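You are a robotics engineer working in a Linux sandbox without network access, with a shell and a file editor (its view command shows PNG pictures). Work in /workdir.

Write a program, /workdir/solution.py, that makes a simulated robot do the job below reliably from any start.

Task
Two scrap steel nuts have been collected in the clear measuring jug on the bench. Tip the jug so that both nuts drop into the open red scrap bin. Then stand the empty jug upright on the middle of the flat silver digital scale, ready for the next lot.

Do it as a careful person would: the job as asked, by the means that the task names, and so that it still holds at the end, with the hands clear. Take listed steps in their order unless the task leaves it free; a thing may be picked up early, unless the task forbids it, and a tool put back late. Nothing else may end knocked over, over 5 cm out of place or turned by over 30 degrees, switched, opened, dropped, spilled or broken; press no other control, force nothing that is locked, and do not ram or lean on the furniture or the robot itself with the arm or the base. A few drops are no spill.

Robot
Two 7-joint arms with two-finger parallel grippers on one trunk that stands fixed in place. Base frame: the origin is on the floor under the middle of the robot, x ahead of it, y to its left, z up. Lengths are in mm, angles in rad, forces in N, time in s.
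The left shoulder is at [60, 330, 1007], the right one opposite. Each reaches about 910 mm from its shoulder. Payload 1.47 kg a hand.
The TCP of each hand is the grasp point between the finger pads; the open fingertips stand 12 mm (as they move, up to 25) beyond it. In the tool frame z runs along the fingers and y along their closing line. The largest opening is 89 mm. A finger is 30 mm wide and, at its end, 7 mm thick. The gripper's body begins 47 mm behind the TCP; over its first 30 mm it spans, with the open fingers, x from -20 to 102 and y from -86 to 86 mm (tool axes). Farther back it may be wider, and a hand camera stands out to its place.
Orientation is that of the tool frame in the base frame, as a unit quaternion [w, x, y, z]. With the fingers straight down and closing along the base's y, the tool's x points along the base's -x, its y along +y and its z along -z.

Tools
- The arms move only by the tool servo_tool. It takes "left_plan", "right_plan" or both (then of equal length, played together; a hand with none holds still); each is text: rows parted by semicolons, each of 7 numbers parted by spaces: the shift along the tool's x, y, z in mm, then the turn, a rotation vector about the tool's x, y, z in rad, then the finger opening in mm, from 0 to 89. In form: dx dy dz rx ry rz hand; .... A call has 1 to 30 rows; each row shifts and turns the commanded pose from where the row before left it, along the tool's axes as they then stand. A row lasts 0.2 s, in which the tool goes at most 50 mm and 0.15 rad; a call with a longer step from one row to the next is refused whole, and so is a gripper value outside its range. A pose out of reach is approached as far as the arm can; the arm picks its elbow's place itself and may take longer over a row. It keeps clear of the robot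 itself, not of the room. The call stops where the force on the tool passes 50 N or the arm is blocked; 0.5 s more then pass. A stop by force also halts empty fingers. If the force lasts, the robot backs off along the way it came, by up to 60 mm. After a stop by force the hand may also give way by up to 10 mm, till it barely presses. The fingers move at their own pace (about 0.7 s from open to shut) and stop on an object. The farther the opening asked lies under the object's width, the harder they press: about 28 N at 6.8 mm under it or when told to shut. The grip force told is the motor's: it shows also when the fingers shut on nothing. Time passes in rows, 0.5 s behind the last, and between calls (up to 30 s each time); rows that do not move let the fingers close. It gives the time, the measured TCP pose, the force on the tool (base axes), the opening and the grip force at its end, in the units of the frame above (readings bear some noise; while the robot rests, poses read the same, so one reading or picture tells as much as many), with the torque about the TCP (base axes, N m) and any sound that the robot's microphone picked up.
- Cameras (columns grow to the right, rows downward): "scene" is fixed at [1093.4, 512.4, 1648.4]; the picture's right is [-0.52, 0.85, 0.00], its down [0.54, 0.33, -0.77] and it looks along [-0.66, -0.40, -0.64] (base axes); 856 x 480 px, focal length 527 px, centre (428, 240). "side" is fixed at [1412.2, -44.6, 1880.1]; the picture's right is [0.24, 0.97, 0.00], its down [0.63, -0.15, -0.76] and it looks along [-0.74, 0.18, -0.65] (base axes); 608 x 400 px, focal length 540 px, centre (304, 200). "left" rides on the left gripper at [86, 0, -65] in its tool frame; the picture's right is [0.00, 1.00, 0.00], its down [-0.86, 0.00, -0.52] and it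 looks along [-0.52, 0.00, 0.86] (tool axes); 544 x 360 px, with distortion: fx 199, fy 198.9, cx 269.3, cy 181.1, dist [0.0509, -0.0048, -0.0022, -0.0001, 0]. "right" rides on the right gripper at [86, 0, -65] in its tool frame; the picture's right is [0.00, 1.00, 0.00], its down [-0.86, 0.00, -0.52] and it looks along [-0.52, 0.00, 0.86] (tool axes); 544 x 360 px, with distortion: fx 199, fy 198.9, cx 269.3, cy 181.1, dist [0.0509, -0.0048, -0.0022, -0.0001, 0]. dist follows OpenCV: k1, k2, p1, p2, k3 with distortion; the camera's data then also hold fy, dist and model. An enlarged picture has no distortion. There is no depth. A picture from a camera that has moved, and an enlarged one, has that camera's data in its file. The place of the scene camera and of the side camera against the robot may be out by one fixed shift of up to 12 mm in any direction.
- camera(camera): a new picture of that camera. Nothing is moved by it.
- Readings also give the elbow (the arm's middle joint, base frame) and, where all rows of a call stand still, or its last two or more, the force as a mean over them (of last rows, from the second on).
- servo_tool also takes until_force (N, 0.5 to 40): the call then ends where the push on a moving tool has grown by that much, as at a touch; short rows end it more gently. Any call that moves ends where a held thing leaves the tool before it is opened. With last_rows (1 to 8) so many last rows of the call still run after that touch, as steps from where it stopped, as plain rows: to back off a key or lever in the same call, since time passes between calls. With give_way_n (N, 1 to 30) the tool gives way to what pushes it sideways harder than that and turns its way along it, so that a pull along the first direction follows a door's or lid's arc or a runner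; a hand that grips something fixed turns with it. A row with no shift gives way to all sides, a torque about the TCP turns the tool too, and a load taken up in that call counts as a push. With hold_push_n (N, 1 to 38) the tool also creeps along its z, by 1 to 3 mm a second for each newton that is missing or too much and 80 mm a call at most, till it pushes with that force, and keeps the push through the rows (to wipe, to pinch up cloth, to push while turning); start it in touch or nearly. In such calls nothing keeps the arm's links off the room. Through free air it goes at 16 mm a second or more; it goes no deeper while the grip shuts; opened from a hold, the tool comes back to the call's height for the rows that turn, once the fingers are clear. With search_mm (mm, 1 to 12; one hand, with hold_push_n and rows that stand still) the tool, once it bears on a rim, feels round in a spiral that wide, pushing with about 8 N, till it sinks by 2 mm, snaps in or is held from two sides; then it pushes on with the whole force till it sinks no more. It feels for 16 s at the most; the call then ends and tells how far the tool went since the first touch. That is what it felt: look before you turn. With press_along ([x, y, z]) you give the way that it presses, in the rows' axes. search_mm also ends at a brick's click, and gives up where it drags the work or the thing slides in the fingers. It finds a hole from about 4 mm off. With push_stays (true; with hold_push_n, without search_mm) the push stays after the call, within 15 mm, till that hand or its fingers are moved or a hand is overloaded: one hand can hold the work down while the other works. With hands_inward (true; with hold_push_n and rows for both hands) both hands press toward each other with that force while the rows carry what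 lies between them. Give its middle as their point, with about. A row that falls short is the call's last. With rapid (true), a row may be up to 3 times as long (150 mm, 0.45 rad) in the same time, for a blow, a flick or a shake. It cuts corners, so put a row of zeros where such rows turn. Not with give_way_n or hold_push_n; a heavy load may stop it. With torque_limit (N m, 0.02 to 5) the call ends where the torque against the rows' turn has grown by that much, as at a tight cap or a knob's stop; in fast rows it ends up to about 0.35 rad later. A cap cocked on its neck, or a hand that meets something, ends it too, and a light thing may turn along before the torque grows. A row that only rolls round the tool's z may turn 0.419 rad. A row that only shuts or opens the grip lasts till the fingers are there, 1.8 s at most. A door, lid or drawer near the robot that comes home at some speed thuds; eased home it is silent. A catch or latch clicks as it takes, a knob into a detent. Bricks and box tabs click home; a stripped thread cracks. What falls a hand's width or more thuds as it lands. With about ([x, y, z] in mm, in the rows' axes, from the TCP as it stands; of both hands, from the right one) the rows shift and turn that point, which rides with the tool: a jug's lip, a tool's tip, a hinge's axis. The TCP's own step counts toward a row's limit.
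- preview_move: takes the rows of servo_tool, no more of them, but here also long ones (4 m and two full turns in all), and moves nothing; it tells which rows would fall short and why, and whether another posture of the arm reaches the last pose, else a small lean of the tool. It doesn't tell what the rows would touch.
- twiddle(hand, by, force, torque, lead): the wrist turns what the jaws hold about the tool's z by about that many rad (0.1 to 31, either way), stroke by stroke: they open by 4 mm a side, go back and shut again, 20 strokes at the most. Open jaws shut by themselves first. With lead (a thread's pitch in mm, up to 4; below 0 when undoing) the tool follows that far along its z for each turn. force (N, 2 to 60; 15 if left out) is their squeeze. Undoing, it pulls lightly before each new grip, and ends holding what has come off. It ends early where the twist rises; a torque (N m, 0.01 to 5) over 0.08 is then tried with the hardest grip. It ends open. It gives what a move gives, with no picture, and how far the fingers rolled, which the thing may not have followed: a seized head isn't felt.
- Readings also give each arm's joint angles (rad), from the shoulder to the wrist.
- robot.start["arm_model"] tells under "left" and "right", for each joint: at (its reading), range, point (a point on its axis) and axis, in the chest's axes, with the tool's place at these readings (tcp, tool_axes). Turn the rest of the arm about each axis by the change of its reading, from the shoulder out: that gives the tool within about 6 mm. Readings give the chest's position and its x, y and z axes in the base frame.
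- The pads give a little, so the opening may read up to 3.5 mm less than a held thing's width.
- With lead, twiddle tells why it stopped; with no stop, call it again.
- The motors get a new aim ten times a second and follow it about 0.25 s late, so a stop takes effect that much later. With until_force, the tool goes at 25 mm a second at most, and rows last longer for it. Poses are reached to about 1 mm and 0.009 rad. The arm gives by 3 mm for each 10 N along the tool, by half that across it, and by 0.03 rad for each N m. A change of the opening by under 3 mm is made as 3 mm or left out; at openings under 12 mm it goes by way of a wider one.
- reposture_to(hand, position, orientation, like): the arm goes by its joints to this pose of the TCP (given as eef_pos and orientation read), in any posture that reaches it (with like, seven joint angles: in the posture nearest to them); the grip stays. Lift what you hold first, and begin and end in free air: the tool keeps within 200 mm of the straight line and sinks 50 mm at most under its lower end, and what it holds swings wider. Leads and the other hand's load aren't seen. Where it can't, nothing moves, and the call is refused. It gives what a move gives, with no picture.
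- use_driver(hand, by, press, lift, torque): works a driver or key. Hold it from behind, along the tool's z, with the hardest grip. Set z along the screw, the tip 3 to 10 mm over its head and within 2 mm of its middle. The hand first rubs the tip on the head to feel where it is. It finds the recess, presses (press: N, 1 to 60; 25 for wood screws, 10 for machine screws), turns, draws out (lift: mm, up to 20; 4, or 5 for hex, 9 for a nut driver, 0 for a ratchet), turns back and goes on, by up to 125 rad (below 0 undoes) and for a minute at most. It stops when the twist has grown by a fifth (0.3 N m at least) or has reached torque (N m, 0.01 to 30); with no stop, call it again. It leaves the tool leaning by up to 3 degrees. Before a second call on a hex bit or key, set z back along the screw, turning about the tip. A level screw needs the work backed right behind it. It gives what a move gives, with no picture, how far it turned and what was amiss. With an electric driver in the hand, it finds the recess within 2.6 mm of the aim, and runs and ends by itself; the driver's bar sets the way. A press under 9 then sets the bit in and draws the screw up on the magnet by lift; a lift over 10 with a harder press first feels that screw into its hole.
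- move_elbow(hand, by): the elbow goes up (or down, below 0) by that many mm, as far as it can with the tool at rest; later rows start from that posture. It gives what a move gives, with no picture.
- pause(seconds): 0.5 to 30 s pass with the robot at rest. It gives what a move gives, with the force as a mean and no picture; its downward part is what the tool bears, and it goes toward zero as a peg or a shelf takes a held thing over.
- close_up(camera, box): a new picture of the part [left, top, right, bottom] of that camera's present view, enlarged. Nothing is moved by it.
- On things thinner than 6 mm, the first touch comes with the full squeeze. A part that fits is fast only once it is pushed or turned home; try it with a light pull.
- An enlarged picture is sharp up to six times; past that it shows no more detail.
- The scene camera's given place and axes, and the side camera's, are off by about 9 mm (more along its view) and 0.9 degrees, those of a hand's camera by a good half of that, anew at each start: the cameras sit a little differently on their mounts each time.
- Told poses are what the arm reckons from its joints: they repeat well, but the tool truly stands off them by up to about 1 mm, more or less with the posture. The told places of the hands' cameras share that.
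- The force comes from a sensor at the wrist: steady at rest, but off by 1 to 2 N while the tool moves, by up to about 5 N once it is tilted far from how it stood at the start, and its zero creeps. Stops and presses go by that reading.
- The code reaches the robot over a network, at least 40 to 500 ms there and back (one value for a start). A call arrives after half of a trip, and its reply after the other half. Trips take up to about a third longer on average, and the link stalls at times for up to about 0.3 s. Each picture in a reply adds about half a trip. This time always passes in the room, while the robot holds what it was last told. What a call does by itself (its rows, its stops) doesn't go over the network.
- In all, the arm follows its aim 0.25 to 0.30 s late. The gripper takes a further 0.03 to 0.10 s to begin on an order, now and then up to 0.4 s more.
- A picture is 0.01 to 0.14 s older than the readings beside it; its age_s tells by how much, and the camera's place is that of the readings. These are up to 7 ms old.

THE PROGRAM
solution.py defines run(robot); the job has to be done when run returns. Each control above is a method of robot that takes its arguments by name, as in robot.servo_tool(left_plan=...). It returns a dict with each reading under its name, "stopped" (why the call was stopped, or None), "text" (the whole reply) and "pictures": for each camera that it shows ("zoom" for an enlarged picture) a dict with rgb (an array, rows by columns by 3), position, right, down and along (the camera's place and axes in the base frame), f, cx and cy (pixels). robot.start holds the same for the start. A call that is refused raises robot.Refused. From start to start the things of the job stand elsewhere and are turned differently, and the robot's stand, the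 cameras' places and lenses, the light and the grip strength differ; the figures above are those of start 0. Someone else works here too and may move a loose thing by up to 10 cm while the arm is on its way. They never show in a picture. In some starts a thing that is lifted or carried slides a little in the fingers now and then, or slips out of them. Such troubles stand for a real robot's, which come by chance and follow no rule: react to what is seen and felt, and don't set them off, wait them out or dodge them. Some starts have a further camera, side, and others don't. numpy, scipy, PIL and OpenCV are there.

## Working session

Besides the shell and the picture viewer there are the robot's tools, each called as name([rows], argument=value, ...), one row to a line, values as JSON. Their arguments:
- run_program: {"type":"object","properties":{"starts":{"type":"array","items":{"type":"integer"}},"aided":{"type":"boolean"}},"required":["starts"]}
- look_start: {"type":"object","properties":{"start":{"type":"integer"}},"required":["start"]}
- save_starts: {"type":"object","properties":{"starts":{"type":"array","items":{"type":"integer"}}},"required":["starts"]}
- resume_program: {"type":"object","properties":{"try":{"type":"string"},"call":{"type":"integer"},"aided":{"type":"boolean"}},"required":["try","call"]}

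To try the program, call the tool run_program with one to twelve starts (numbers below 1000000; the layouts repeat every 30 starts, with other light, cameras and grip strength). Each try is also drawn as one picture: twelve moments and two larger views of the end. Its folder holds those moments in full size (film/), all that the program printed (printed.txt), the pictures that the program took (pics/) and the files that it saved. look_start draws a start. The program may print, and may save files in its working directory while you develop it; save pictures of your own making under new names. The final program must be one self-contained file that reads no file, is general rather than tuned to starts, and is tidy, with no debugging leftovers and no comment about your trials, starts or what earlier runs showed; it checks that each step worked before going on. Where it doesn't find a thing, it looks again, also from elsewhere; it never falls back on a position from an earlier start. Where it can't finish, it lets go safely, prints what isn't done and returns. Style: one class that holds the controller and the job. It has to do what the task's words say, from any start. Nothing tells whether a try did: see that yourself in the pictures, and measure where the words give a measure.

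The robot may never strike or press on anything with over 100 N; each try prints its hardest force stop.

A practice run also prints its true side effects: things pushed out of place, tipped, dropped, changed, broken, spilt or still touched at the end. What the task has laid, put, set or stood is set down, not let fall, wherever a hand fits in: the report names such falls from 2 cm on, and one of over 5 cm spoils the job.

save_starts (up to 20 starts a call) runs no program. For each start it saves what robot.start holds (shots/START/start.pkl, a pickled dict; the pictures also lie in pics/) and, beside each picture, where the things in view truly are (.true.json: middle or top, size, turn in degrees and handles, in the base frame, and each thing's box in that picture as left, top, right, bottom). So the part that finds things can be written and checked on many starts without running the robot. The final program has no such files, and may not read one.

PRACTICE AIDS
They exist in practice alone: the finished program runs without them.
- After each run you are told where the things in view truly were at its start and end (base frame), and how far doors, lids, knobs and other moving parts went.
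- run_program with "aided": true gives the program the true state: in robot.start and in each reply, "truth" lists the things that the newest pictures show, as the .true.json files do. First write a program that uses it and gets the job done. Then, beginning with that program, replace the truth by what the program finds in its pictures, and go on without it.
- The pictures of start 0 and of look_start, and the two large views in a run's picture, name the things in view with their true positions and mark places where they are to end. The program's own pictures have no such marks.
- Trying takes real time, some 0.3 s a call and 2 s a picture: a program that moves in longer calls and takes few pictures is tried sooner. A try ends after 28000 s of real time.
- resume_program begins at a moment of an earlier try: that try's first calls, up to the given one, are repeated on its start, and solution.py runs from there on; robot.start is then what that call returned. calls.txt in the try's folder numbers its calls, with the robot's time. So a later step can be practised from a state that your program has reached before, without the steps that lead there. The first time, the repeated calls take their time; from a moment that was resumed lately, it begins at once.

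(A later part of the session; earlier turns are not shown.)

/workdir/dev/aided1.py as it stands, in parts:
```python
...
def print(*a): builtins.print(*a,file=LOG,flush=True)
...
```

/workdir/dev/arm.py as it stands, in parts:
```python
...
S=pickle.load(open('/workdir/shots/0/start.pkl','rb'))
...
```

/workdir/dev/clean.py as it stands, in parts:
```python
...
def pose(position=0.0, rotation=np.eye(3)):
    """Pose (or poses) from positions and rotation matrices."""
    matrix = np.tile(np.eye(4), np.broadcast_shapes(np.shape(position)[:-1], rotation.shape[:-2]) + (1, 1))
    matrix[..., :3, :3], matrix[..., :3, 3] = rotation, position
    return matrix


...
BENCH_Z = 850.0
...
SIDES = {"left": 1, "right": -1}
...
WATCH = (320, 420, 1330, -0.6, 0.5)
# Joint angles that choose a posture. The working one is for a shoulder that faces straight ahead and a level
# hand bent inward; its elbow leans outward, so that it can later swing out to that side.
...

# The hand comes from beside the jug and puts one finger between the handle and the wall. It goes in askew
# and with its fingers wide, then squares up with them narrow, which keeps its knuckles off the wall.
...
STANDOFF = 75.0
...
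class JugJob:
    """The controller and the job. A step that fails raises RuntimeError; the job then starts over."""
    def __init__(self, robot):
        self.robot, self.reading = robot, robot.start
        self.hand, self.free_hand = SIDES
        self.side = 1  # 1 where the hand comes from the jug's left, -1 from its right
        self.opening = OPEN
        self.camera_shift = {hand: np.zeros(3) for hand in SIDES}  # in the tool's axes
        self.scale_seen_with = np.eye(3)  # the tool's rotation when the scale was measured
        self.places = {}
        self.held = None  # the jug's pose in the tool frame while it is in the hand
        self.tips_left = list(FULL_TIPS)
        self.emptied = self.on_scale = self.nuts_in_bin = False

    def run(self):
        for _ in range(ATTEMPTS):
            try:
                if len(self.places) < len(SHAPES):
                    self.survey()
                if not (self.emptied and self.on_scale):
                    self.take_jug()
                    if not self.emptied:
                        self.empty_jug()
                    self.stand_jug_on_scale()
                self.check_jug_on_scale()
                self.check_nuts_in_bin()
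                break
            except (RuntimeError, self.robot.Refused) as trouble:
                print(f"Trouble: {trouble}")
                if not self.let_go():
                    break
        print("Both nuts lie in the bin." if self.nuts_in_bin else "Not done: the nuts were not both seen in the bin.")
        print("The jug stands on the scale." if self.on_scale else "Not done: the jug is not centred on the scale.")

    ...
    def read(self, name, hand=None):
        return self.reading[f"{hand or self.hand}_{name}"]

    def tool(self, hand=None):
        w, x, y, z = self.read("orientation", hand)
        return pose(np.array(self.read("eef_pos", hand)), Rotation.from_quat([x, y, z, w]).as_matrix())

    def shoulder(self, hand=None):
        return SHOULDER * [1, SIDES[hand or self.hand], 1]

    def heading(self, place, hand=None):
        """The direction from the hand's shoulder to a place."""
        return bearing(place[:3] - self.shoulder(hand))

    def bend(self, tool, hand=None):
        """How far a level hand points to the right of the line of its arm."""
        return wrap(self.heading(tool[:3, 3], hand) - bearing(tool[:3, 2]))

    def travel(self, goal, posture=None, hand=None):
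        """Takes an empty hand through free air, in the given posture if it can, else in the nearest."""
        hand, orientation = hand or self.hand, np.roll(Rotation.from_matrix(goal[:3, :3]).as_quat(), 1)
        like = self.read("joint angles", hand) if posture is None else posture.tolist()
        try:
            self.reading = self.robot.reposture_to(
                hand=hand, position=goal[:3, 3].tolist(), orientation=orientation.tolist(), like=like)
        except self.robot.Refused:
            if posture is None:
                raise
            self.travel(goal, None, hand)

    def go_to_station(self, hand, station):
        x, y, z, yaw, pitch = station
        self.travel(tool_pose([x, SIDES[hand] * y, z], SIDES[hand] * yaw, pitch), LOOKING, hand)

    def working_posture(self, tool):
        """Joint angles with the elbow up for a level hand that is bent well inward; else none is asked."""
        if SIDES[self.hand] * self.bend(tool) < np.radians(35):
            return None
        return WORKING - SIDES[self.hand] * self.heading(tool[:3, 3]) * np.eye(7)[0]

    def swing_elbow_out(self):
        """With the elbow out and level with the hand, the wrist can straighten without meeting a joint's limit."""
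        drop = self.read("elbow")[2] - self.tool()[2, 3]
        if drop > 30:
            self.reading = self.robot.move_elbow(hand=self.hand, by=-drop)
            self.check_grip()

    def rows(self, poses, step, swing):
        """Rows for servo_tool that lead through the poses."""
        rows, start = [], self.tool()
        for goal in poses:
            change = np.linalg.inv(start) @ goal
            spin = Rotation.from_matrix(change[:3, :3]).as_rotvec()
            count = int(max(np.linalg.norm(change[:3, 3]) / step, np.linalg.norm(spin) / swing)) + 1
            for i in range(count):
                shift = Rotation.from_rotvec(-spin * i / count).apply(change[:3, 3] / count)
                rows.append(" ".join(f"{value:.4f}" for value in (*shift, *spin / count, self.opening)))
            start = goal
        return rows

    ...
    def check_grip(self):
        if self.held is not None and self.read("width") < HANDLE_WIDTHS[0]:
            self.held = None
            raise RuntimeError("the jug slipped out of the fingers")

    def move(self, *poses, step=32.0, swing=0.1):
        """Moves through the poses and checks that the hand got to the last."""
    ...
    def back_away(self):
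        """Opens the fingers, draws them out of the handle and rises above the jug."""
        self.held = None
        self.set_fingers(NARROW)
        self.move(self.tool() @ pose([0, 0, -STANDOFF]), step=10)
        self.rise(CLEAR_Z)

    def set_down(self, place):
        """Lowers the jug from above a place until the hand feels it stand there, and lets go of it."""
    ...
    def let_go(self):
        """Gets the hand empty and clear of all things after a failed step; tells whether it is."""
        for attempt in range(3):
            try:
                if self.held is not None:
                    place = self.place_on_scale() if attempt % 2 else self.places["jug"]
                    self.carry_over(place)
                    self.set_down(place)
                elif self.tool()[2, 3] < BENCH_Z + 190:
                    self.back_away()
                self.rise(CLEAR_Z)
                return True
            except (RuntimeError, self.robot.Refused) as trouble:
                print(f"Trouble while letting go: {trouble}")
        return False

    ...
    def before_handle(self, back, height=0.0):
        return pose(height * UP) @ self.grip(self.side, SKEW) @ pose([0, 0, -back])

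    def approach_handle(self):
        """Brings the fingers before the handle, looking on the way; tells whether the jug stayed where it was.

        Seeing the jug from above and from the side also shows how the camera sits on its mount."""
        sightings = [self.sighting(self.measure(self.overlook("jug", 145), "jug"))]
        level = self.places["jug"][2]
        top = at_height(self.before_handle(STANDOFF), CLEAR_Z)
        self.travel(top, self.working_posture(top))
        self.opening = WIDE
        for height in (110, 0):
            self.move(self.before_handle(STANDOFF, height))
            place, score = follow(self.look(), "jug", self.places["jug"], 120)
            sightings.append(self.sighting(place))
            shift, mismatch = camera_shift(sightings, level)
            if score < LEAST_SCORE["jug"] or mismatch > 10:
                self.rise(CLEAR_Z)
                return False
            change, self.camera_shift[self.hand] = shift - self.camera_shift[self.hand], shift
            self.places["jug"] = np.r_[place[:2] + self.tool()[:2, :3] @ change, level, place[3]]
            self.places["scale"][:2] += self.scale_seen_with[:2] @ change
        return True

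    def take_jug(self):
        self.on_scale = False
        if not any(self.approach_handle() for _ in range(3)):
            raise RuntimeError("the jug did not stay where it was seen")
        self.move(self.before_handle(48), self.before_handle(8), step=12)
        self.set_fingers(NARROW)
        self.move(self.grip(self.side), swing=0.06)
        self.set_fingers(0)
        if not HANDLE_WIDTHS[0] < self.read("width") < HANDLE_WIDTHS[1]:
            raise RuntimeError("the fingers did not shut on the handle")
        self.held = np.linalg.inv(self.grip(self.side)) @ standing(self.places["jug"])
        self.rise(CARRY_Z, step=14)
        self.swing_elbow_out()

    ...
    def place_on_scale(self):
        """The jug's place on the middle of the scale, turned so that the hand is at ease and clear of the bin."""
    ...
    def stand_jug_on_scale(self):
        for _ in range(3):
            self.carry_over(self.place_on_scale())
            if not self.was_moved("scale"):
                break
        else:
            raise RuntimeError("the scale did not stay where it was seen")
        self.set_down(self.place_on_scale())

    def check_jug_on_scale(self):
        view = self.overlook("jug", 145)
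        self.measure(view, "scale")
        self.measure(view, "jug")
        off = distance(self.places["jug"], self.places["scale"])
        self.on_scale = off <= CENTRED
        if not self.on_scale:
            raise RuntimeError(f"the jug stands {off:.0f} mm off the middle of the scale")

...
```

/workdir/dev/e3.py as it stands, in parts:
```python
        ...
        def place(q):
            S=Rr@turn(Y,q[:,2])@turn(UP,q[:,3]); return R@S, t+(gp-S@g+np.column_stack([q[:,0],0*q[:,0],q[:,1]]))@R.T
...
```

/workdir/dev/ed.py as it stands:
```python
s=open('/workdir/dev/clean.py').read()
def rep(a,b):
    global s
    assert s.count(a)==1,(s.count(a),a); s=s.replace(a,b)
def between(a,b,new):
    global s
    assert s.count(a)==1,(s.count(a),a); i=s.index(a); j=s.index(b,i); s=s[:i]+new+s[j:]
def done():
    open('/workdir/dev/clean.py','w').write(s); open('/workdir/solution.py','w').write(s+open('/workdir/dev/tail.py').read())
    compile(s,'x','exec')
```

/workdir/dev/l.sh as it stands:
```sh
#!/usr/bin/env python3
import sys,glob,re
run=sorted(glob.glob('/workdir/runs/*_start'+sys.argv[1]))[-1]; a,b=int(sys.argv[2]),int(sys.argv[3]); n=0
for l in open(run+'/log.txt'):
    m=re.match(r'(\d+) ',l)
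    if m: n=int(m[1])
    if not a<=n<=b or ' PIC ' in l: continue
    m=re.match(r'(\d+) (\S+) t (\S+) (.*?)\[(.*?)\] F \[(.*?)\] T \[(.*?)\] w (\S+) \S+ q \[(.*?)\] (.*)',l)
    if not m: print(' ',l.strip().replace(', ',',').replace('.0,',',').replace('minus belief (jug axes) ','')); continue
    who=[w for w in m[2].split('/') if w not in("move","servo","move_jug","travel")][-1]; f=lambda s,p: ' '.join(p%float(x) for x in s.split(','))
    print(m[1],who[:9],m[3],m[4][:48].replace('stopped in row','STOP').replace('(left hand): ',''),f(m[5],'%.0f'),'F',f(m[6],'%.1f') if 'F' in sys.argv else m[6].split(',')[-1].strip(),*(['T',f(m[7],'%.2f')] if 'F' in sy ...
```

View /workdir/runs/023_start130/film.png

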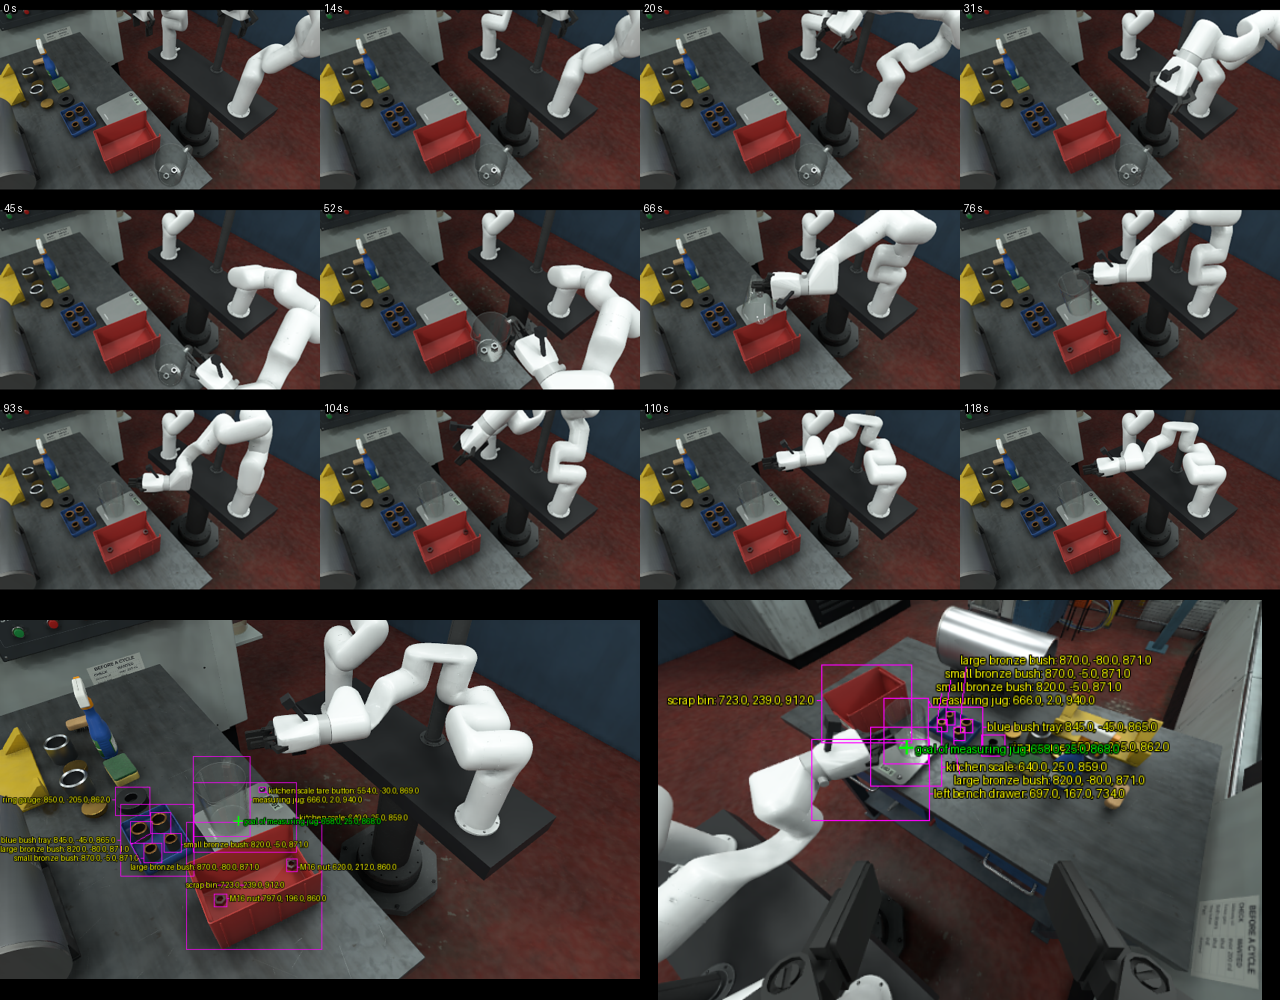

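```bash
cd /workdir/dev && ./l.sh 137 36 75; cat arm.py; python3 - <<'E'
import glob,re
for run in sorted(glob.glob('/workdir/runs/02[23]_*')):
    out=[];who=''
    for l in open(run+'/log.txt'):
        m=re.match(r'\d+ PIC (\S+)',l)
        if m: who=m[1]
        m=re.match(r'\s+= follow jug \[(.*?)\] (\S+) sc',l)
        if m and who.startswith('take_jug'): out.append(m[2])
    print(run[-8:],out)
E
```

```text
36 carry_ove 70.5   684 -277 1118 F -1.6 w 9.6 q 0.6 1.3 1.4 0.7 0.5 -0.5 -1.9 e136,1075 
  = follow scale [749.3,-211.2,868.0] 1 sc 0.69
  = follow scale [752.3,-211.2,868.0] 0 sc 0.74
39 set_down 78.3   685 -277 985 F -1.6 w 9.6 q 0.5 1.6 1.6 0.9 -0.1 -0.6 -1.6 e154,994 
40 set_down 80.0 STOP 6 the force on the t 684 -277 971 F -0.3 w 9.6 q 0.5 1.7 1.6 0.9 -0.2 -0.6 -1.6 e154,980 
41 set_finge 81.0   684 -276 971 F 0.0 w 18.9 q 0.4 1.7 1.6 0.9 -0.1 -0.6 -1.6 e157,981 
42 back_away 83.3   630 -224 971 F -0.1 w 18.9 q 0.1 1.7 1.6 1.5 -0.1 -0.9 -1.6 e239,977 
43 rise 85.3   630 -225 1180 F -0.1 w 18.9 q 0.2 1.2 1.7 1.3 0.5 -0.8 -1.9 e225,1115 
  44 REFUSED check_jug_on_scale/overlook/travel reposture_to it found no way there; nothing moved
45 overlook 88.2   634 -120 1188 F 0.1 w 18.9 q 0.8 0.4 -0.1 1.3 0.1 0.7 -0.0 e229,1261 
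46 set_finge 89.6   634 -120 1188 F 0.1 w 88.8 q 0.8 0.4 -0.1 1.3 0.1 0.7 -0.0 e229,1263 
  = follow jug [755.8,-208.4,864.0] 45 sc 0.65
  = follow jug [751.5,-205.4,870.5] 45 sc 0.72
49 approach_ 94.4   621 -236 1181 F 0.2 w 88.8 q 0.9 0.5 -0.1 1.3 -2.3 0.4 2.3 e185,1233 
50 approach_ 95.8   621 -235 1074 F -0.1 w 33.9 q 0.9 0.6 -0.1 1.4 -2.5 0.6 2.6 e171,1221 
  = follow jug [753.5,-208.6,869.0] 44 sc 0.63
  = camera_shift [0.5,-2.7,1.9] mis 3.3
52 approach_ 98.0   624 -233 963 F -0.2 w 33.9 q 0.9 0.7 -0.0 1.5 -2.7 0.7 2.8 e150,1188 
  = follow jug [757,-208.7,869.5] 43 sc 0.82
  = camera_shift [-0.1,-3.4,0.9] mis 4.3
54 take_jug 100.8   682 -268 966 F 0.1 w 33.9 q 0.8 1.0 -0.0 1.1 -2.7 0.6 2.7 e132,1122 
55 set_finge 102.2   682 -268 965 F -0.1 w 18.9 q 0.8 1.0 -0.0 1.1 -2.7 0.6 2.7 e132,1122 
56 take_jug 103.8   685 -273 965 F 0.2 w 18.9 q 0.8 1.0 -0.1 1.0 -3.0 0.4 3.0 e132,1114 
57 set_finge 104.7   685 -273 965 F 0.2 w 9.6 q 0.8 1.0 -0.0 1.0 -3.0 0.4 3.0 e132,1114 
58 rise 107.5   684 -275 1117 F -1.2 w 9.3 q 0.6 1.0 0.3 0.6 -2.7 0.1 2.4 e159,1120 
59 carry_ove 108.3   686 -275 1117 F -1.8 w 9.3 q 0.6 1.1 0.3 0.5 -2.7 0.0 2.4 e155,1103 
  = follow scale [749.1,-210.2,868.0] 1 sc 0.70
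  = follow scale [752.1,-211.2,868.0] 0 sc 0.76
62 set_down 116.1   684 -278 984 F -1.5 w 9.6 q 0.8 1.0 -0.0 0.9 -3.1 0.4 3.0 e133,1114 
63 set_down 118.1 STOP 7 the force on the t 684 -278 966 F 0.1 w 9.3 q 0.8 1.0 -0.0 0.9 -3.1 0.4 3.0 e133,1109 
64 set_finge 119.1   684 -278 966 F 0.1 w 18.3 q 0.8 1.0 -0.0 0.9 -3.1 0.4 3.0 e133,1109 
65 back_away 121.4   628 -228 965 F 0.0 w 18.3 q 0.8 0.7 -0.0 1.5 -3.1 0.7 3.0 e161,1192 
66 rise 123.7   628 -228 1181 F 0.3 w 18.3 q 0.5 0.6 0.4 1.2 -2.8 0.2 2.6 e219,1227 
67 overlook 127.2   636 -119 1188 F 0.3 w 18.3 q -0.0 0.5 1.0 1.3 -0.7 0.8 0.3 e288,1244 
68 set_finge 128.6   636 -119 1188 F 0.2 w 88.5 q -0.0 0.5 1.0 1.3 -0.7 0.8 0.3 e288,1244 
  = follow scale [751.1,-207.2,868.0] 0 sc 0.83
  = follow scale [750.1,-207.2,868.0] 0 sc 0.81
  = follow jug [755.3,-206.7,862.0] 44 sc 0.65
  = follow jug [750.8,-204.4,868.5] 43 sc 0.72
72 overlook 133.4   645 28 1170 F 0.3 w 88.5 q -0.4 0.1 0.9 1.7 -0.2 0.6 0.1 e320,1291 
  = follow bin [685,8.9,850.0] 158 sc 0.30
  = follow bin [685,8.9,850.0] 158 sc 0.28
  = count_nuts 2
  END {'jug': [750.98,-204.58,868,0.75],'bin': [685,8.88,850,2.76],'scale': [750.06,-207.19,868,0.0]} shift [-0.1,-3.4,0.9]
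import sys,pickle; sys.path.insert(0,'/workdir/dev')
from clean import *
from scipy.optimize import least_squares
S=pickle.load(open('/workdir/shots/0/start.pkl','rb'))
def fk(hand,q):
    m=S['arm_model'][hand]; T=pose(np.array([0,0,1007.1])); pts=[]
    for a,at,p,ax in zip(q,m['at'],m['point'],m['axis']):
        p=np.array(p); ax=np.array(ax)/np.linalg.norm(ax); pts.append(carry(T,p)[0]); T=T@pose(p,turn(ax,a-at))@pose(-p)
    R=np.array(m['tool_axes']); return T@pose(np.array(m['tcp']),R.T if TR else R),np.array(pts)
TR=True
def ik(hand,G,q0,w=0.3):
    lim=np.array(S['arm_model'][hand]['range'])
    def f(q):
        T,p=fk(hand,q); E=np.linalg.inv(G)@T
        return np.r_[E[:3,3],300*Rotation.from_matrix(E[:3,:3]).as_rotvec(),3*q[2]]
    r=least_squares(f,np.clip(q0,lim[:,0]+.01,lim[:,1]-.01),bounds=lim.T); return r.x,np.linalg.norm(r.fun[:6])
if __name__=='__main__':
    from lay import layouts
    LAY=layouts()
    class R: start=S
    for k,hand in((15,'left'),(5,'left'),(17,'left'),(28,'left'),(16,'left'),(6,'right')):
        j=JugJob(R); j.hand=hand; j.places=dict(LAY[k]); G=j.grip(1); j.held=np.linalg.inv(G)@standing(j.places['jug']); H=np.linalg.inv(j.held)
        st=[('top',pose(110*UP)@j.grip(1,SKEW)@pose([0,0,-75])),('grip',G),('t0',j.tipped(0.)@H),('t60',j.tipped(1.)@H),('t135',j.tipped(2.35)@H),('t60',j.tipped(1.)@H),('set',standing(j.place_on_scale())@H)]
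        q=np.array([-.5,.3,0,1.3,1.7,1.9,-1.7]); print(k)
        for n,g in st:
            q,e=ik(hand,g,q); p=fk(hand,q)[1]
            if n!='t60': print('  ',n,q.round(1),'err %.0f'%e,'elbow',p[3].round(),'wrist',p[4].round())
start118 ['-1', '1', '0', '1']
start125 ['1', '1', '0', '3']
_start17 ['-1', '-1', '2', '2']
start129 ['-1', '0', '4', '2']
start130 ['2', '0', '3', '-13', '52', '52', '52']
start131 ['1', '-1', '1', '2']
start132 ['2', '0', '2', '-1']
start133 ['0', '1', '2', '9']
start134 ['-2', '1', '0', '-2']
start135 ['1', '-1', '2', '-5']
start136 ['1', '1', '3', '2']
start137 ['2', '0', '2', '7', '45', '45', '44', '43']
start138 ['-2', '1', '2', '8']
start139 ['1', '-1', '1', '1']
start140 ['-2', '-1', '2', '-2']
```

```bash
cd /workdir/dev && python3 - <<'E'
from arm import *
for h in ('left','right'):
    m=S['arm_model'][h]
    print(h,np.round(m['range'],2).tolist()); print(np.round(m['point']).tolist()); print(np.round(m['axis'],2).tolist(), m['at'])
E
for s in 129 131 132 133 134 135 136 138 139 140; do echo == $s; ./l.sh $s 20 75 | grep -E "^[0-9]+ (rise|swing|carry|set_down|back_aw|overlook|empty)" | cut -c1-130 | sed 's/STOP . the force on the t//' | grep -v set_fin | awk '{$3="";print}' ; done | head -80
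```

```text
left [[-3.05, 3.05], [-2.02, 2.06], [-3.05, 3.05], [-0.05, 3.16], [-3.05, 3.05], [-1.66, 3.11], [-3.05, 3.05]]
[[60.0, 330.0, 0.0], [60.0, 330.0, 0.0], [-15.0, 441.0, 261.0], [18.0, 408.0, 284.0], [160.0, 288.0, 582.0], [160.0, 288.0, 582.0], [216.0, 236.0, 485.0]]
[[0.0, 0.0, -1.0], [0.83, 0.56, 0.0], [0.26, -0.38, -0.89], [0.73, 0.68, -0.08], [-0.52, 0.48, -0.71], [0.68, 0.74, 0.0], [0.0, -0.0, 1.0]] [0.97354, -0.47438, -0.16877, 1.24564, -0.10943, 2.36178, -2.39686]
right [[-3.05, 3.05], [-2.02, 2.06], [-3.05, 3.05], [-0.05, 3.16], [-3.05, 3.05], [-1.66, 3.11], [-3.05, 3.05]]
[[60.0, -330.0, 0.0], [60.0, -330.0, 0.0], [60.0, -329.0, 293.0], [100.0, -296.0, 293.0], [329.0, -102.0, 476.0], [329.0, -102.0, 476.0], [388.0, -53.0, 379.0]]
[[0.0, 0.0, 1.0], [-0.86, 0.51, 0.0], [0.0, 0.0, 1.0], [-0.65, 0.76, -0.0], [0.72, 0.61, 0.32], [-0.65, 0.76, 0.0], [0.0, 0.0, -1.0]] [1.03341, 0.00244, -0.33214, 1.24285, 0.00227, 1.89368, -2.44189]
== 129
25 rise  558 279 1116 F -2.0 w 9.6 q -1.1 0.4 0.8 1.9 1.2 1.7 -2.2 e438,1266
26 swing_elb  558 279 1117 F -1.8 w 9.6 q -1.5 1.2 1.6 1.9 0.4 1.1 -1.7 e595,1121
29 empty_jug  468 -34 1116 F -1.7 w 9.6 q -0.5 1.5 1.9 2.5 0.4 -1.2 -1.7 e433,1058
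37 carry_ove  595 -194 1117 F -1.5 w 9.6 q 0.1 1.1 1.4 1.7 0.3 -0.9 -1.4 e262,1126
40 set_down  596 -193 985 F -1.3 w 9.6 q 0.1 1.4 1.3 1.7 -0.0 -1.1 -1.3 e257,1046
41 set_down  596 -193 965 F 0.4 w 9.6 q 0.1 1.4 1.3 1.7 -0.1 -1.1 -1.3 e254,1034
43 back_away  539 -143 965 F 0.0 w 18.8 q -0.1 1.4 1.3 2.0 -0.1 -1.2 -1.2 e296,1051
44 rise  539 -144 1181 F 0.0 w 18.8 q -0.1 0.9 1.6 1.9 0.5 -1.0 -1.4 e314,1179
45 overlook  543 -34 1188 F 0.0 w 18.8 q 0.6 -0.1 0.1 1.9 0.0 0.6 -0.0 e313,1303
50 overlook  582 105 1170 F 0.1 w 88.7 q 0.4 -0.2 -0.0 2.0 -0.0 0.5 0.0 e336,1304
== 131
25 rise  557 288 1118 F -3.2 w 9.7 q -1.1 0.4 0.8 1.8 1.2 1.7 -2.1 e443,1264
26 swing_elb  557 287 1118 F -3.2 w 9.7 q -1.5 1.2 1.6 1.9 0.4 1.1 -1.7 e599,1115
29 empty_jug  527 -25 1117 F -2.6 w 9.7 q -0.6 1.5 1.9 2.4 0.4 -1.1 -1.8 e437,1053
37 carry_ove  589 -184 1117 F -1.8 w 9.7 q -0.1 1.2 1.6 1.8 0.3 -0.9 -1.5 e296,1104
40 set_down  589 -183 985 F -1.7 w 9.7 q -0.1 1.5 1.4 1.8 -0.1 -0.9 -1.5 e294,1016
41 set_down  589 -184 964 F -0.3 w 9.7 q -0.1 1.6 1.4 1.8 -0.1 -1.0 -1.4 e293,1003
43 back_away  538 -128 964 F -0.3 w 18.7 q -0.2 1.5 1.4 2.1 -0.1 -1.1 -1.4 e344,1013
44 rise  537 -128 1180 F -0.7 w 18.7 q -0.3 1.1 1.8 2.0 0.5 -1.0 -1.6 e350,1157
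45 overlook  542 -32 1188 F -0.4 w 18.7 q 0.4 -0.1 0.2 1.9 0.1 0.6 -0.0 e310,1304
50 overlook  632 118 1170 F -0.2 w 88.6 q 0.3 -0.1 0.1 1.9 0.0 0.5 -0.0 e317,1303
== 132
24 rise  556 194 1118 F -5.2 w 9.7 q -0.5 0.2 0.3 1.9 1.4 1.7 -2.2 e375,1278
25 swing_elb  556 194 1118 F -4.7 w 9.7 q -1.4 1.2 1.7 2.0 0.4 1.0 -1.7 e586,1118
28 empty_jug  532 -116 1117 F -5.2 w 9.7 q -0.3 1.4 1.9 2.2 0.4 -0.9 -1.8 e381,1057
36 carry_ove  586 -280 1117 F -4.6 w 9.7 q 0.3 1.3 1.6 1.4 0.3 -0.8 -1.8 e204,1077
39 set_down  586 -280 984 F -4.4 w 9.7 q 0.2 1.6 1.6 1.4 -0.1 -0.8 -1.6 e207,986
40 set_down  586 -280 964 F -3.5 w 9.7 q 0.2 1.7 1.6 1.4 -0.1 -0.8 -1.6 e206,973
42 back_away  538 -222 963 F -3.0 w 18.7 q 0.0 1.7 1.5 1.8 -0.1 -1.0 -1.6 e266,968
43 rise  537 -223 1180 F -3.4 w 18.7 q 0.1 1.2 1.8 1.7 0.5 -1.0 -1.8 e258,1112
44 overlook  550 -121 1187 F -1.5 w 18.7 q -1.6 -0.2 2.2 1.6 0.3 0.6 -0.2 e244,1289
49 overlook  629 19 1170 F -1.4 w 88.9 q -1.6 -0.1 2.0 1.8 0.2 0.6 -0.1 e271,1295
== 133
27 rise  556 333 1117 F 0.2 w 9.6 q -1.2 0.3 0.8 1.9 1.2 1.7 -2.2 e444,1268
28 swing_elb  555 333 1117 F 0.6 w 9.6 q -1.6 1.2 1.7 2.0 0.4 1.1 -1.7 e605,1116
31 empty_jug  464 16 1118 F 0.7 w 9.6 q -0.7 1.4 1.9 2.6 0.4 -1.3 -1.6 e468,1084
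39 carry_ove  601 -140 1118 F 1.4 w 9.6 q -0.0 1.0 1.4 1.8 0.3 -1.1 -1.3 e286,1149
42 set_down  602 -140 986 F 1.6 w 9.6 q 0.0 1.3 1.2 1.8 0.0 -1.2 -1.2 e272,1073
43 set_down  602 -139 965 F 3.6 w 9.6 q 0.0 1.3 1.2 1.8 -0.0 -1.2 -1.2 e271,1058
45 back_away  540 -96 965 F 3.1 w 18.8 q -0.1 1.2 1.2 2.1 -0.0 -1.4 -1.1 e302,1080
46 rise  542 -96 1180 F 3.1 w 18.8 q -0.2 0.9 1.6 2.0 0.6 -1.1 -1.3 e332,1200
47 overlook  535 16 1188 F 1.2 w 18.8 q 0.6 -0.2 -0.0 2.0 -0.0 0.6 0.0 e335,1304
52 overlook  565 170 1170 F 1.1 w 88.8 q 0.5 -0.3 -0.2 2.2 -0.1 0.5 0.1 e363,1300
== 134
24 rise  605 257 1116 F -4.0 w 9.7 q -0.9 0.6 0.8 1.6 1.1 1.6 -2.1 e457,1233
25 swing_elb  605 257 1118 F -3.2 w 9.7 q -1.3 1.2 1.6 1.7 0.4 1.2 -1.7 e574,1117
28 empty_jug  568 -58 1117 F -4.9 w 9.7 q -0.4 1.5 1.9 2.2 0.4 -1.0 -1.9 e407,1041
36 carry_ove  637 -219 1117 F -4.4 w 9.7 q 0.1 1.3 1.6 1.4 0.3 -0.8 -1.7 e250,1083
39 set_down  638 -218 984 F -4.4 w 9.7 q 0.1 1.6 1.6 1.5 -0.1 -0.8 -1.6 e254,992
40 set_down  638 -217 970 F -4.0 w 9.7 q 0.1 1.6 1.5 1.5 -0.1 -0.8 -1.6 e255,985
42 back_away  586 -162 970 F -3.0 w 18.9 q -0.1 1.6 1.5 1.9 -0.1 -1.0 -1.6 e316,987
43 rise  587 -163 1180 F -2.7 w 18.9 q -0.1 1.2 1.7 1.8 0.5 -0.9 -1.7 e310,1132
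44 overlook  591 -67 1188 F -2.0 w 18.9 q -1.4 -0.4 1.8 1.6 0.6 0.7 -0.4 e207,1276
49 overlook  677 94 1170 F -1.9 w 88.8 q -1.6 -0.3 1.8 1.7 0.6 0.7 -0.4 e223,1279
== 135
27 rise  606 461 1117 F -2.8 w 9.7 q -0.8 1.0 0.4 0.8 1.1 2.2 -1.9 e512,1126
30 empty_jug  666 79 1117 F -2.3 w 9.7 q -0.3 0.1 0.7 2.0 2.8 0.6 -2.9 e320,1295
38 carry_ove  658 -35 1117 F -1.8 w 9.7 q 0.7 0.2 -0.1 1.8 3.0 0.5 -3.1 e265,1281
41 set_down  657 -37 985 F -1.5 w 9.7 q 0.7 0.4 -0.2 2.0 3.0 0.8 -3.1 e230,1256
42 set_down  658 -38 964 F -0.4 w 9.7 q 0.7 0.5 -0.2 2.0 3.1 0.9 -3.1 e222,1248
44 back_away  595 4 964 F 0.0 w 18.9 q 0.9 0.3 -0.4 2.3 3.1 1.0 -3.1 e247,1276
45 rise  596 6 1178 F 0.1 w 18.9 q 2.3 0.3 -1.9 2.0 2.8 0.5 -2.5 e230,1287
46 overlook  578 100 1187 F -0.1 w 18.9 q 2.7 -0.6 -1.5 1.2 2.1 -1.2 -2.5 e349,1249
51 overlook  708 244 1170 F 0.1 w 88.8 q 1.1 0.2 -1.1 1.7 0.3 0.6 -0.2 e285,1293
== 136
24 rise  606 236 1117 F -2.8 w 9.6 q -0.9 0.5 0.7 1.7 1.2 1.6 -2.1 e441,1247
25 swing_elb  606 236 1116 F -2.7 w 9.6 q -1.3 1.2 1.6 1.8 0.4 1.1 -1.7 e578,1114
28 empty_jug  691 -86 1116 F -1.5 w 9.6 q -0.3 1.4 1.8 1.7 0.4 -0.7 -1.9 e361,1063
36 carry_ove  641 -233 1117 F -1.1 w 9.6 q 0.1 1.3 1.5 1.4 0.3 -0.7 -1.6 e234,1094
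39 set_down  642 -232 984 F -1.3 w 9.6 q 0.1 1.6 1.5 1.4 -0.1 -0.8 -1.5 e239,1006
40 set_down  642 -232 965 F 0.2 w 9.6 q 0.1 1.6 1.5 1.4 -0.1 -0.8 -1.5 e240,988
42 back_away  592 -176 965 F 0.1 w 18.8 q -0.1 1.6 1.5 1.8 -0.1 -0.9 -1.5 e303,996
43 rise  590 -177 1180 F 0.3 w 18.8 q -0.1 1.1 1.6 1.7 0.5 -0.8 -1.6 e300,1145
44 overlook  596 -81 1188 F -0.3 w 18.8 q -1.5 -0.4 1.9 1.6 0.6 0.7 -0.4 e202,1274
49 overlook  771 68 1170 F 1.1 w 88.4 q -2.2 -0.7 2.1 1.1 0.9 0.9 -0.4 e184,1215
== 138
27 rise  556 328 1117 F -1.1 w 9.6 q -1.2 0.3 0.8 1.9 1.2 1.7 -2.2 e442,1269
28 swing_elb  556 327 1117 F -1.0 w 9.6 q -1.6 1.2 1.7 2.0 0.4 1.1 -1.7 e605,1114
31 empty_jug  651 10 1116 F -1.8 w 9.2 q -0.6 1.5 1.8 2.1 0.4 -0.9 -1.9 e442,1051
```

```bash
cd /workdir/dev && ls ../runs/023_start130 ../runs/023_start130/film | head -40; python3 - <<'E'
exec(open('/workdir/dev/ed.py').read())
rep('''self.places["jug"] = np.r_[place[:2] + self.tool()[:2, :3] @ change, level, place[3]]''',
    '''self.places["jug"][:2] = place[:2] + self.tool()[:2, :3] @ change''')
rep('''        Seeing the jug from above and from the side also shows how the camera sits on its mount."""''',
    '''        The view from above shows best how the jug is turned. Together with the views from the side it also
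        shows how the camera sits on its mount."""''')
between('    def travel(self','    def go_to_station','''    def travel(self, goal, posture=None, hand=None):
        """Takes an empty hand through free air, in the given posture if it can, else in the nearest, else in any."""
        hand, orientation = hand or self.hand, np.roll(Rotation.from_matrix(goal[:3, :3]).as_quat(), 1)
        wishes = [] if posture is None else [{"like": posture.tolist()}]
        for wish in (*wishes, {"like": self.read("joint angles", hand)}, {}):
            try:
                self.reading = self.robot.reposture_to(
                    hand=hand, position=goal[:3, 3].tolist(), orientation=orientation.tolist(), **wish)
                return
            except self.robot.Refused as refusal:
                reason = str(refusal)
        raise RuntimeError(f"the {hand} arm cannot travel: {reason}")

''')
rep('''                except self.robot.Refused:
                    continue''','''                except RuntimeError:
                    continue''')
between('    def working_posture','    def rows(','''    def working_posture(self, tool):
        """Joint angles for a level hand: with the elbow up if it is bent well inward, else with the elbow out."""
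        posture = ELBOW_UP if SIDES[self.hand] * self.bend(tool) > np.radians(35) else ELBOW_OUT
        return posture - SIDES[self.hand] * self.heading(tool[:3, 3]) * np.eye(7)[0]

    def swing_elbow_out(self):
        """With the elbow out to the side, the wrist can straighten without meeting a joint's limit."""
        drop = self.read("elbow")[2] - ELBOW_OUT_Z
        if drop > 20:
            self.reading = self.robot.move_elbow(hand=self.hand, by=-drop)
            self.check_grip()

''')
between('# Joint angles that choose a posture.','# The hand comes from beside','''# Joint angles that choose a posture; those with the elbow up or out are for a level hand straight ahead of
# its shoulder. An elbow that is up leans outward, so that it can later swing out to that side.
LOOKING = np.array([0.52, -0.88, 0.05, 2.32, -0.5, 0.95, 0.7])
ELBOW_UP = np.array([-0.8, 0.6, 0.8, 1.8, 1.3, 1.6, -2.0])
ELBOW_OUT = np.array([-0.8, 1.1, 1.6, 1.8, 0.4, -0.9, -1.6])
ELBOW_OUT_Z = 1085.0

''')
rep('''        self.held = None  # the jug's pose in the tool frame while it is in the hand
''','''        self.hooked = False  # whether a finger may be inside the handle
        self.held = None  # the jug's pose in the tool frame while it is in the hand
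''')
rep('''        self.emptied = self.on_scale = self.nuts_in_bin = False''','''        self.emptied = self.placed = False  # what has been done
        self.nuts_in_bin = self.on_scale = False  # what has been seen to hold''')
rep('''if not (self.emptied and self.on_scale):''','''if not (self.emptied and self.placed):''')
rep('''        self.move(self.tool() @ pose([0, 0, -STANDOFF]), step=10)
''','''        self.move(self.tool() @ pose([0, 0, -STANDOFF]), step=10)
        self.hooked = False
''')
rep('''elif self.tool()[2, 3] < BENCH_Z + 190:''','''elif self.hooked:''')
rep('''        self.on_scale = False
        if not any(''','''        self.placed = self.on_scale = False
        if not any(''')
rep('''        self.move(self.before_handle(48), self''','''        self.hooked = True
        self.move(self.before_handle(48), self''')
rep('''        self.set_down(self.place_on_scale())
''','''        self.set_down(self.place_on_scale())
        self.placed = True
''')
rep('''self.on_scale = off <= CENTRED''','''self.placed = self.on_scale = off <= CENTRED''')
done()
# force one re-take in the development wrapper
t=open('/workdir/dev/tail.py').read()
open('/workdir/dev/tail_retake.py','w').write(t+'''
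_chk = JugJob.check_jug_on_scale
def _once(self):
    global CENTRED
    CENTRED = 12.0 if getattr(self, '_did', False) else -1.0
    self._did = True
    _chk(self)
JugJob.check_jug_on_scale = _once
''')
E
cat clean.py tail_retake.py > ../solution.py
```

```text
../runs/023_start130:
calls.txt
film
film.png
log.txt
pics
printed.txt
saved.pkl
solution.py

../runs/023_start130/film:
00_0s.png
01_14s.png
02_20s.png
03_31s.png
04_45s.png
05_52s.png
06_66s.png
07_76s.png
08_93s.png
09_104s.png
10_110s.png
11_118s.png
```

run_program(starts=[130,135,126,125,137,123], aided=true)

```text
start 130: the program ran to its end; ended at 154 s after 81 calls; force stops 0; side effects: none; picture: runs/024_start130/film.png
truly, at the start (base frame, mm): measuring jug middle [635.0, 435.0, 922.0], turned 180.0 degrees; scrap bin middle [722.0, 237.0, 912.0], turned -98.0 degrees; M16 nut middle [630.0, 435.0, 860.0], turned -90.0 degrees; M16 nut middle [670.0, 435.0, 860.0], turned -90.0 degrees; kitchen scale pan top [658.0, 25.0, 868.0], turned -90.0 degrees; kitchen scale tare button middle [554.0, -30.0, 869.0], slid to -0.0 (shut 0.0, open 2.0); kitchen scale middle [640.0, 25.0, 859.0], turned -90.0 degrees
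truly, at the end (base frame, mm): measuring jug middle [655.0, 13.0, 940.0], turned -127.0 degrees; scrap bin middle [722.0, 237.0, 912.0], turned -98.0 degrees; M16 nut middle [813.0, 274.0, 866.0], turned 39.0 degrees; M16 nut middle [734.0, 292.0, 866.0], turned 21.0 degrees; kitchen scale pan top [658.0, 25.0, 868.0], turned -90.0 degrees; kitchen scale middle [640.0, 25.0, 859.0], turned -90.0 degrees; small bronze bush middle [820.0, -5.0, 871.0], turned -90.0 degrees; kitchen scale tare button middle [554.0, -30.0, 869.0], slid to -0.0 (shut 0.0, open 2.0); small bronze bush middle [870.0, -5.0, 871.0], turned -70.0 degrees; left bench drawer middle [697.0, 167.0, 734.0], slid to 0.0 (shut 0.0, open 400.0)
truly, parts that move: kitchen scale tare button slides from 0 (shut) to 2 (open) mm: -0 at the start, -0 to -0 on the way, -0 at the end; left bench drawer slides from 0 (shut) to 400 (open) mm: 0 at the start, 0 to 0 on the way, 0 at the end
Trouble: the jug stands 2 mm off the middle of the scale
Both nuts lie in the bin.
The jug stands on the scale.

start 135: the program ran to its end; ended at 217 s after 108 calls; force stops 0; side effects: none; picture: runs/024_start135/film.png
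truly, at the start (base frame, mm): measuring jug middle [685.0, 452.0, 922.0], turned 180.0 degrees; scrap bin middle [750.0, 242.0, 912.0], turned -90.0 degrees; M16 nut middle [680.0, 452.0, 860.0], turned -90.0 degrees; M16 nut middle [720.0, 452.0, 860.0], turned -90.0 degrees; kitchen scale pan top [708.0, 42.0, 868.0], turned -90.0 degrees; kitchen scale tare button middle [604.0, -13.0, 869.0], slid to -0.0 (shut 0.0, open 2.0); kitchen scale middle [690.0, 42.0, 859.0], turned -90.0 degrees
truly, at the end (base frame, mm): measuring jug middle [711.0, 32.0, 940.0], turned -125.0 degrees; scrap bin middle [750.0, 243.0, 912.0], turned -90.0 degrees; M16 nut middle [752.0, 300.0, 860.0], turned -59.0 degrees; M16 nut middle [796.0, 291.0, 866.0], turned 28.0 degrees; kitchen scale pan top [708.0, 42.0, 868.0], turned -90.0 degrees; kitchen scale middle [690.0, 42.0, 859.0], turned -90.0 degrees; kitchen scale tare button middle [604.0, -13.0, 869.0], slid to -0.0 (shut 0.0, open 2.0); small bronze bush middle [870.0, 12.0, 871.0], turned -90.0 degrees; small bronze bush middle [920.0, 12.0, 871.0], turned -70.0 degrees; left bench drawer middle [747.0, 167.0, 734.0], slid to 0.0 (shut 0.0, open 400.0)
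truly, parts that move: kitchen scale tare button slides from 0 (shut) to 2 (open) mm: -0 at the start, -0 to -0 on the way, -0 at the end; left bench drawer slides from 0 (shut) to 400 (open) mm: 0 at the start, 0 to 0 on the way, 0 at the end
Trouble: the jug stands 7 mm off the middle of the scale
Trouble: the jug stands 14 mm off the middle of the scale
Both nuts lie in the bin.
The jug stands on the scale.

start 126: the program ran to its end; ended at 138 s after 78 calls; force stops 0; side effects: none; picture: runs/024_start126/film.png
truly, at the start (base frame, mm): measuring jug middle [487.0, 129.0, 922.0], turned -135.0 degrees; scrap bin middle [704.0, 99.0, 912.0], turned -49.0 degrees; M16 nut middle [483.0, 125.0, 860.0], turned -45.0 degrees; M16 nut middle [511.0, 153.0, 860.0], turned -45.0 degrees; kitchen scale pan top [793.0, -145.0, 868.0], turned -45.0 degrees
truly, at the end (base frame, mm): measuring jug middle [788.0, -137.0, 940.0], turned 144.0 degrees; scrap bin middle [705.0, 99.0, 912.0], turned -49.0 degrees; M16 nut middle [716.0, 99.0, 860.0], turned 105.0 degrees; M16 nut middle [611.0, 69.0, 866.0], turned -94.0 degrees; kitchen scale pan top [793.0, -145.0, 868.0], turned -45.0 degrees; kitchen scale middle [780.0, -158.0, 859.0], turned -45.0 degrees; small bronze bush middle [928.0, -52.0, 871.0], turned -45.0 degrees; small bronze bush middle [964.0, -16.0, 871.0], turned -25.0 degrees
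truly, parts that move: kitchen scale tare button slides from 0 (shut) to 2 (open) mm: -0 at the start, -0 to -0 on the way, -0 at the end; left bench drawer slides from 0 (shut) to 400 (open) mm: 0 at the start, 0 to 0 on the way, 0 at the end
Trouble: the jug stands 5 mm off the middle of the scale
Both nuts lie in the bin.
The jug stands on the scale.

start 125: the program ran to its end; ended at 160 s after 78 calls; force stops 0; side effects: none; picture: runs/024_start125/film.png
truly, at the start (base frame, mm): measuring jug middle [635.0, 173.0, 922.0], turned 180.0 degrees; scrap bin middle [722.0, -13.0, 912.0], turned 74.0 degrees; M16 nut middle [630.0, 173.0, 860.0], turned -90.0 degrees; M16 nut middle [670.0, 173.0, 860.0], turned -90.0 degrees; kitchen scale pan top [658.0, -237.0, 868.0], turned -90.0 degrees; kitchen scale tare button middle [554.0, -292.0, 869.0], slid to -0.0 (shut 0.0, open 2.0)
truly, at the end (base frame, mm): measuring jug middle [650.0, -249.0, 940.0], turned -149.0 degrees; scrap bin middle [722.0, -13.0, 912.0], turned 74.0 degrees; M16 nut middle [820.0, 10.0, 860.0], turned -69.0 degrees; M16 nut middle [694.0, -24.0, 866.0], turned 141.0 degrees; kitchen scale pan top [658.0, -237.0, 868.0], turned -90.0 degrees; kitchen scale middle [640.0, -237.0, 859.0], turned -90.0 degrees; small bronze bush middle [820.0, -267.0, 871.0], turned -90.0 degrees; kitchen scale tare button middle [554.0, -292.0, 869.0], slid to -0.0 (shut 0.0, open 2.0); small bronze bush middle [870.0, -267.0, 871.0], turned -70.0 degrees; left bench drawer middle [697.0, 117.0, 734.0], slid to 0.0 (shut 0.0, open 400.0)
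truly, parts that move: kitchen scale tare button slides from 0 (shut) to 2 (open) mm: -0 at the start, -0 to -0 on the way, -0 at the end; left bench drawer slides from 0 (shut) to 400 (open) mm: 0 at the start, 0 to 0 on the way, 0 at the end; right bench drawer slides from 0 (shut) to 400 (open) mm: 0 at the start, 0 to 0 on the way, 0 at the end
Trouble: the jug stands 10 mm off the middle of the scale
Both nuts lie in the bin.
The jug stands on the scale.

start 137: the program ran to its end; ended at 140 s after 77 calls; force stops 0; side effects: none; picture: runs/024_start137/film.png
truly, at the start (base frame, mm): measuring jug middle [727.0, 200.0, 922.0], turned 180.0 degrees; scrap bin middle [685.0, 7.0, 912.0], turned -112.0 degrees; M16 nut middle [722.0, 200.0, 860.0], turned -90.0 degrees; M16 nut middle [762.0, 200.0, 860.0], turned -90.0 degrees; kitchen scale pan top [750.0, -210.0, 868.0], turned -90.0 degrees
truly, at the end (base frame, mm): measuring jug middle [742.0, -216.0, 940.0], turned -139.0 degrees; scrap bin middle [685.0, 7.0, 912.0], turned -112.0 degrees; M16 nut middle [653.0, -30.0, 860.0], turned -163.0 degrees; M16 nut middle [758.0, 36.0, 866.0], turned -135.0 degrees; kitchen scale pan top [750.0, -210.0, 868.0], turned -90.0 degrees; kitchen scale middle [732.0, -210.0, 859.0], turned -90.0 degrees; kitchen scale tare button middle [646.0, -265.0, 869.0], slid to -0.0 (shut 0.0, open 2.0); left bench drawer middle [747.0, 67.0, 734.0], slid to 0.0 (shut 0.0, open 400.0)
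truly, parts that move: kitchen scale tare button slides from 0 (shut) to 2 (open) mm: -0 at the start, -0 to -0 on the way, -0 at the end; left bench drawer slides from 0 (shut) to 400 (open) mm: 0 at the start, 0 to 0 on the way, 0 at the end; right bench drawer slides from 0 (shut) to 400 (open) mm: 0 at the start, 0 to 0 on the way, 0 at the end
Trouble: the jug stands 6 mm off the middle of the scale
Both nuts lie in the bin.
The jug stands on the scale.

start 123: the program ran to its end; ended at 192 s after 108 calls; force stops 0; side effects: none; picture: runs/024_start123/film.png
truly, at the start (base frame, mm): measuring jug middle [635.0, 421.0, 922.0], turned 180.0 degrees; scrap bin middle [680.0, 265.0, 912.0], turned -89.0 degrees; M16 nut middle [630.0, 421.0, 860.0], turned -90.0 degrees; M16 nut middle [670.0, 421.0, 860.0], turned -90.0 degrees; kitchen scale pan top [658.0, 11.0, 868.0], turned -90.0 degrees; kitchen scale tare button middle [554.0, -44.0, 869.0], slid to -0.0 (shut 0.0, open 2.0); kitchen scale middle [640.0, 11.0, 859.0], turned -90.0 degrees
truly, at the end (base frame, mm): measuring jug middle [655.0, -6.0, 940.0], turned -132.0 degrees; scrap bin middle [681.0, 267.0, 912.0], turned -88.0 degrees; M16 nut middle [784.0, 308.0, 866.0], turned -93.0 degrees; M16 nut middle [772.0, 235.0, 860.0], turned 82.0 degrees; kitchen scale pan top [658.0, 11.0, 868.0], turned -90.0 degrees; kitchen scale middle [640.0, 11.0, 859.0], turned -90.0 degrees; kitchen scale tare button middle [554.0, -44.0, 869.0], slid to -0.0 (shut 0.0, open 2.0)
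truly, parts that move: kitchen scale tare button slides from 0 (shut) to 2 (open) mm: -0 at the start, -0 to -0 on the way, -0 at the end; left bench drawer slides from 0 (shut) to 400 (open) mm: 0 at the start, 0 to 0 on the way, 0 at the end
Trouble: the jug stands 4 mm off the middle of the scale
Trouble: the jug stands 20 mm off the middle of the scale
Both nuts lie in the bin.
The jug stands on the scale.
```

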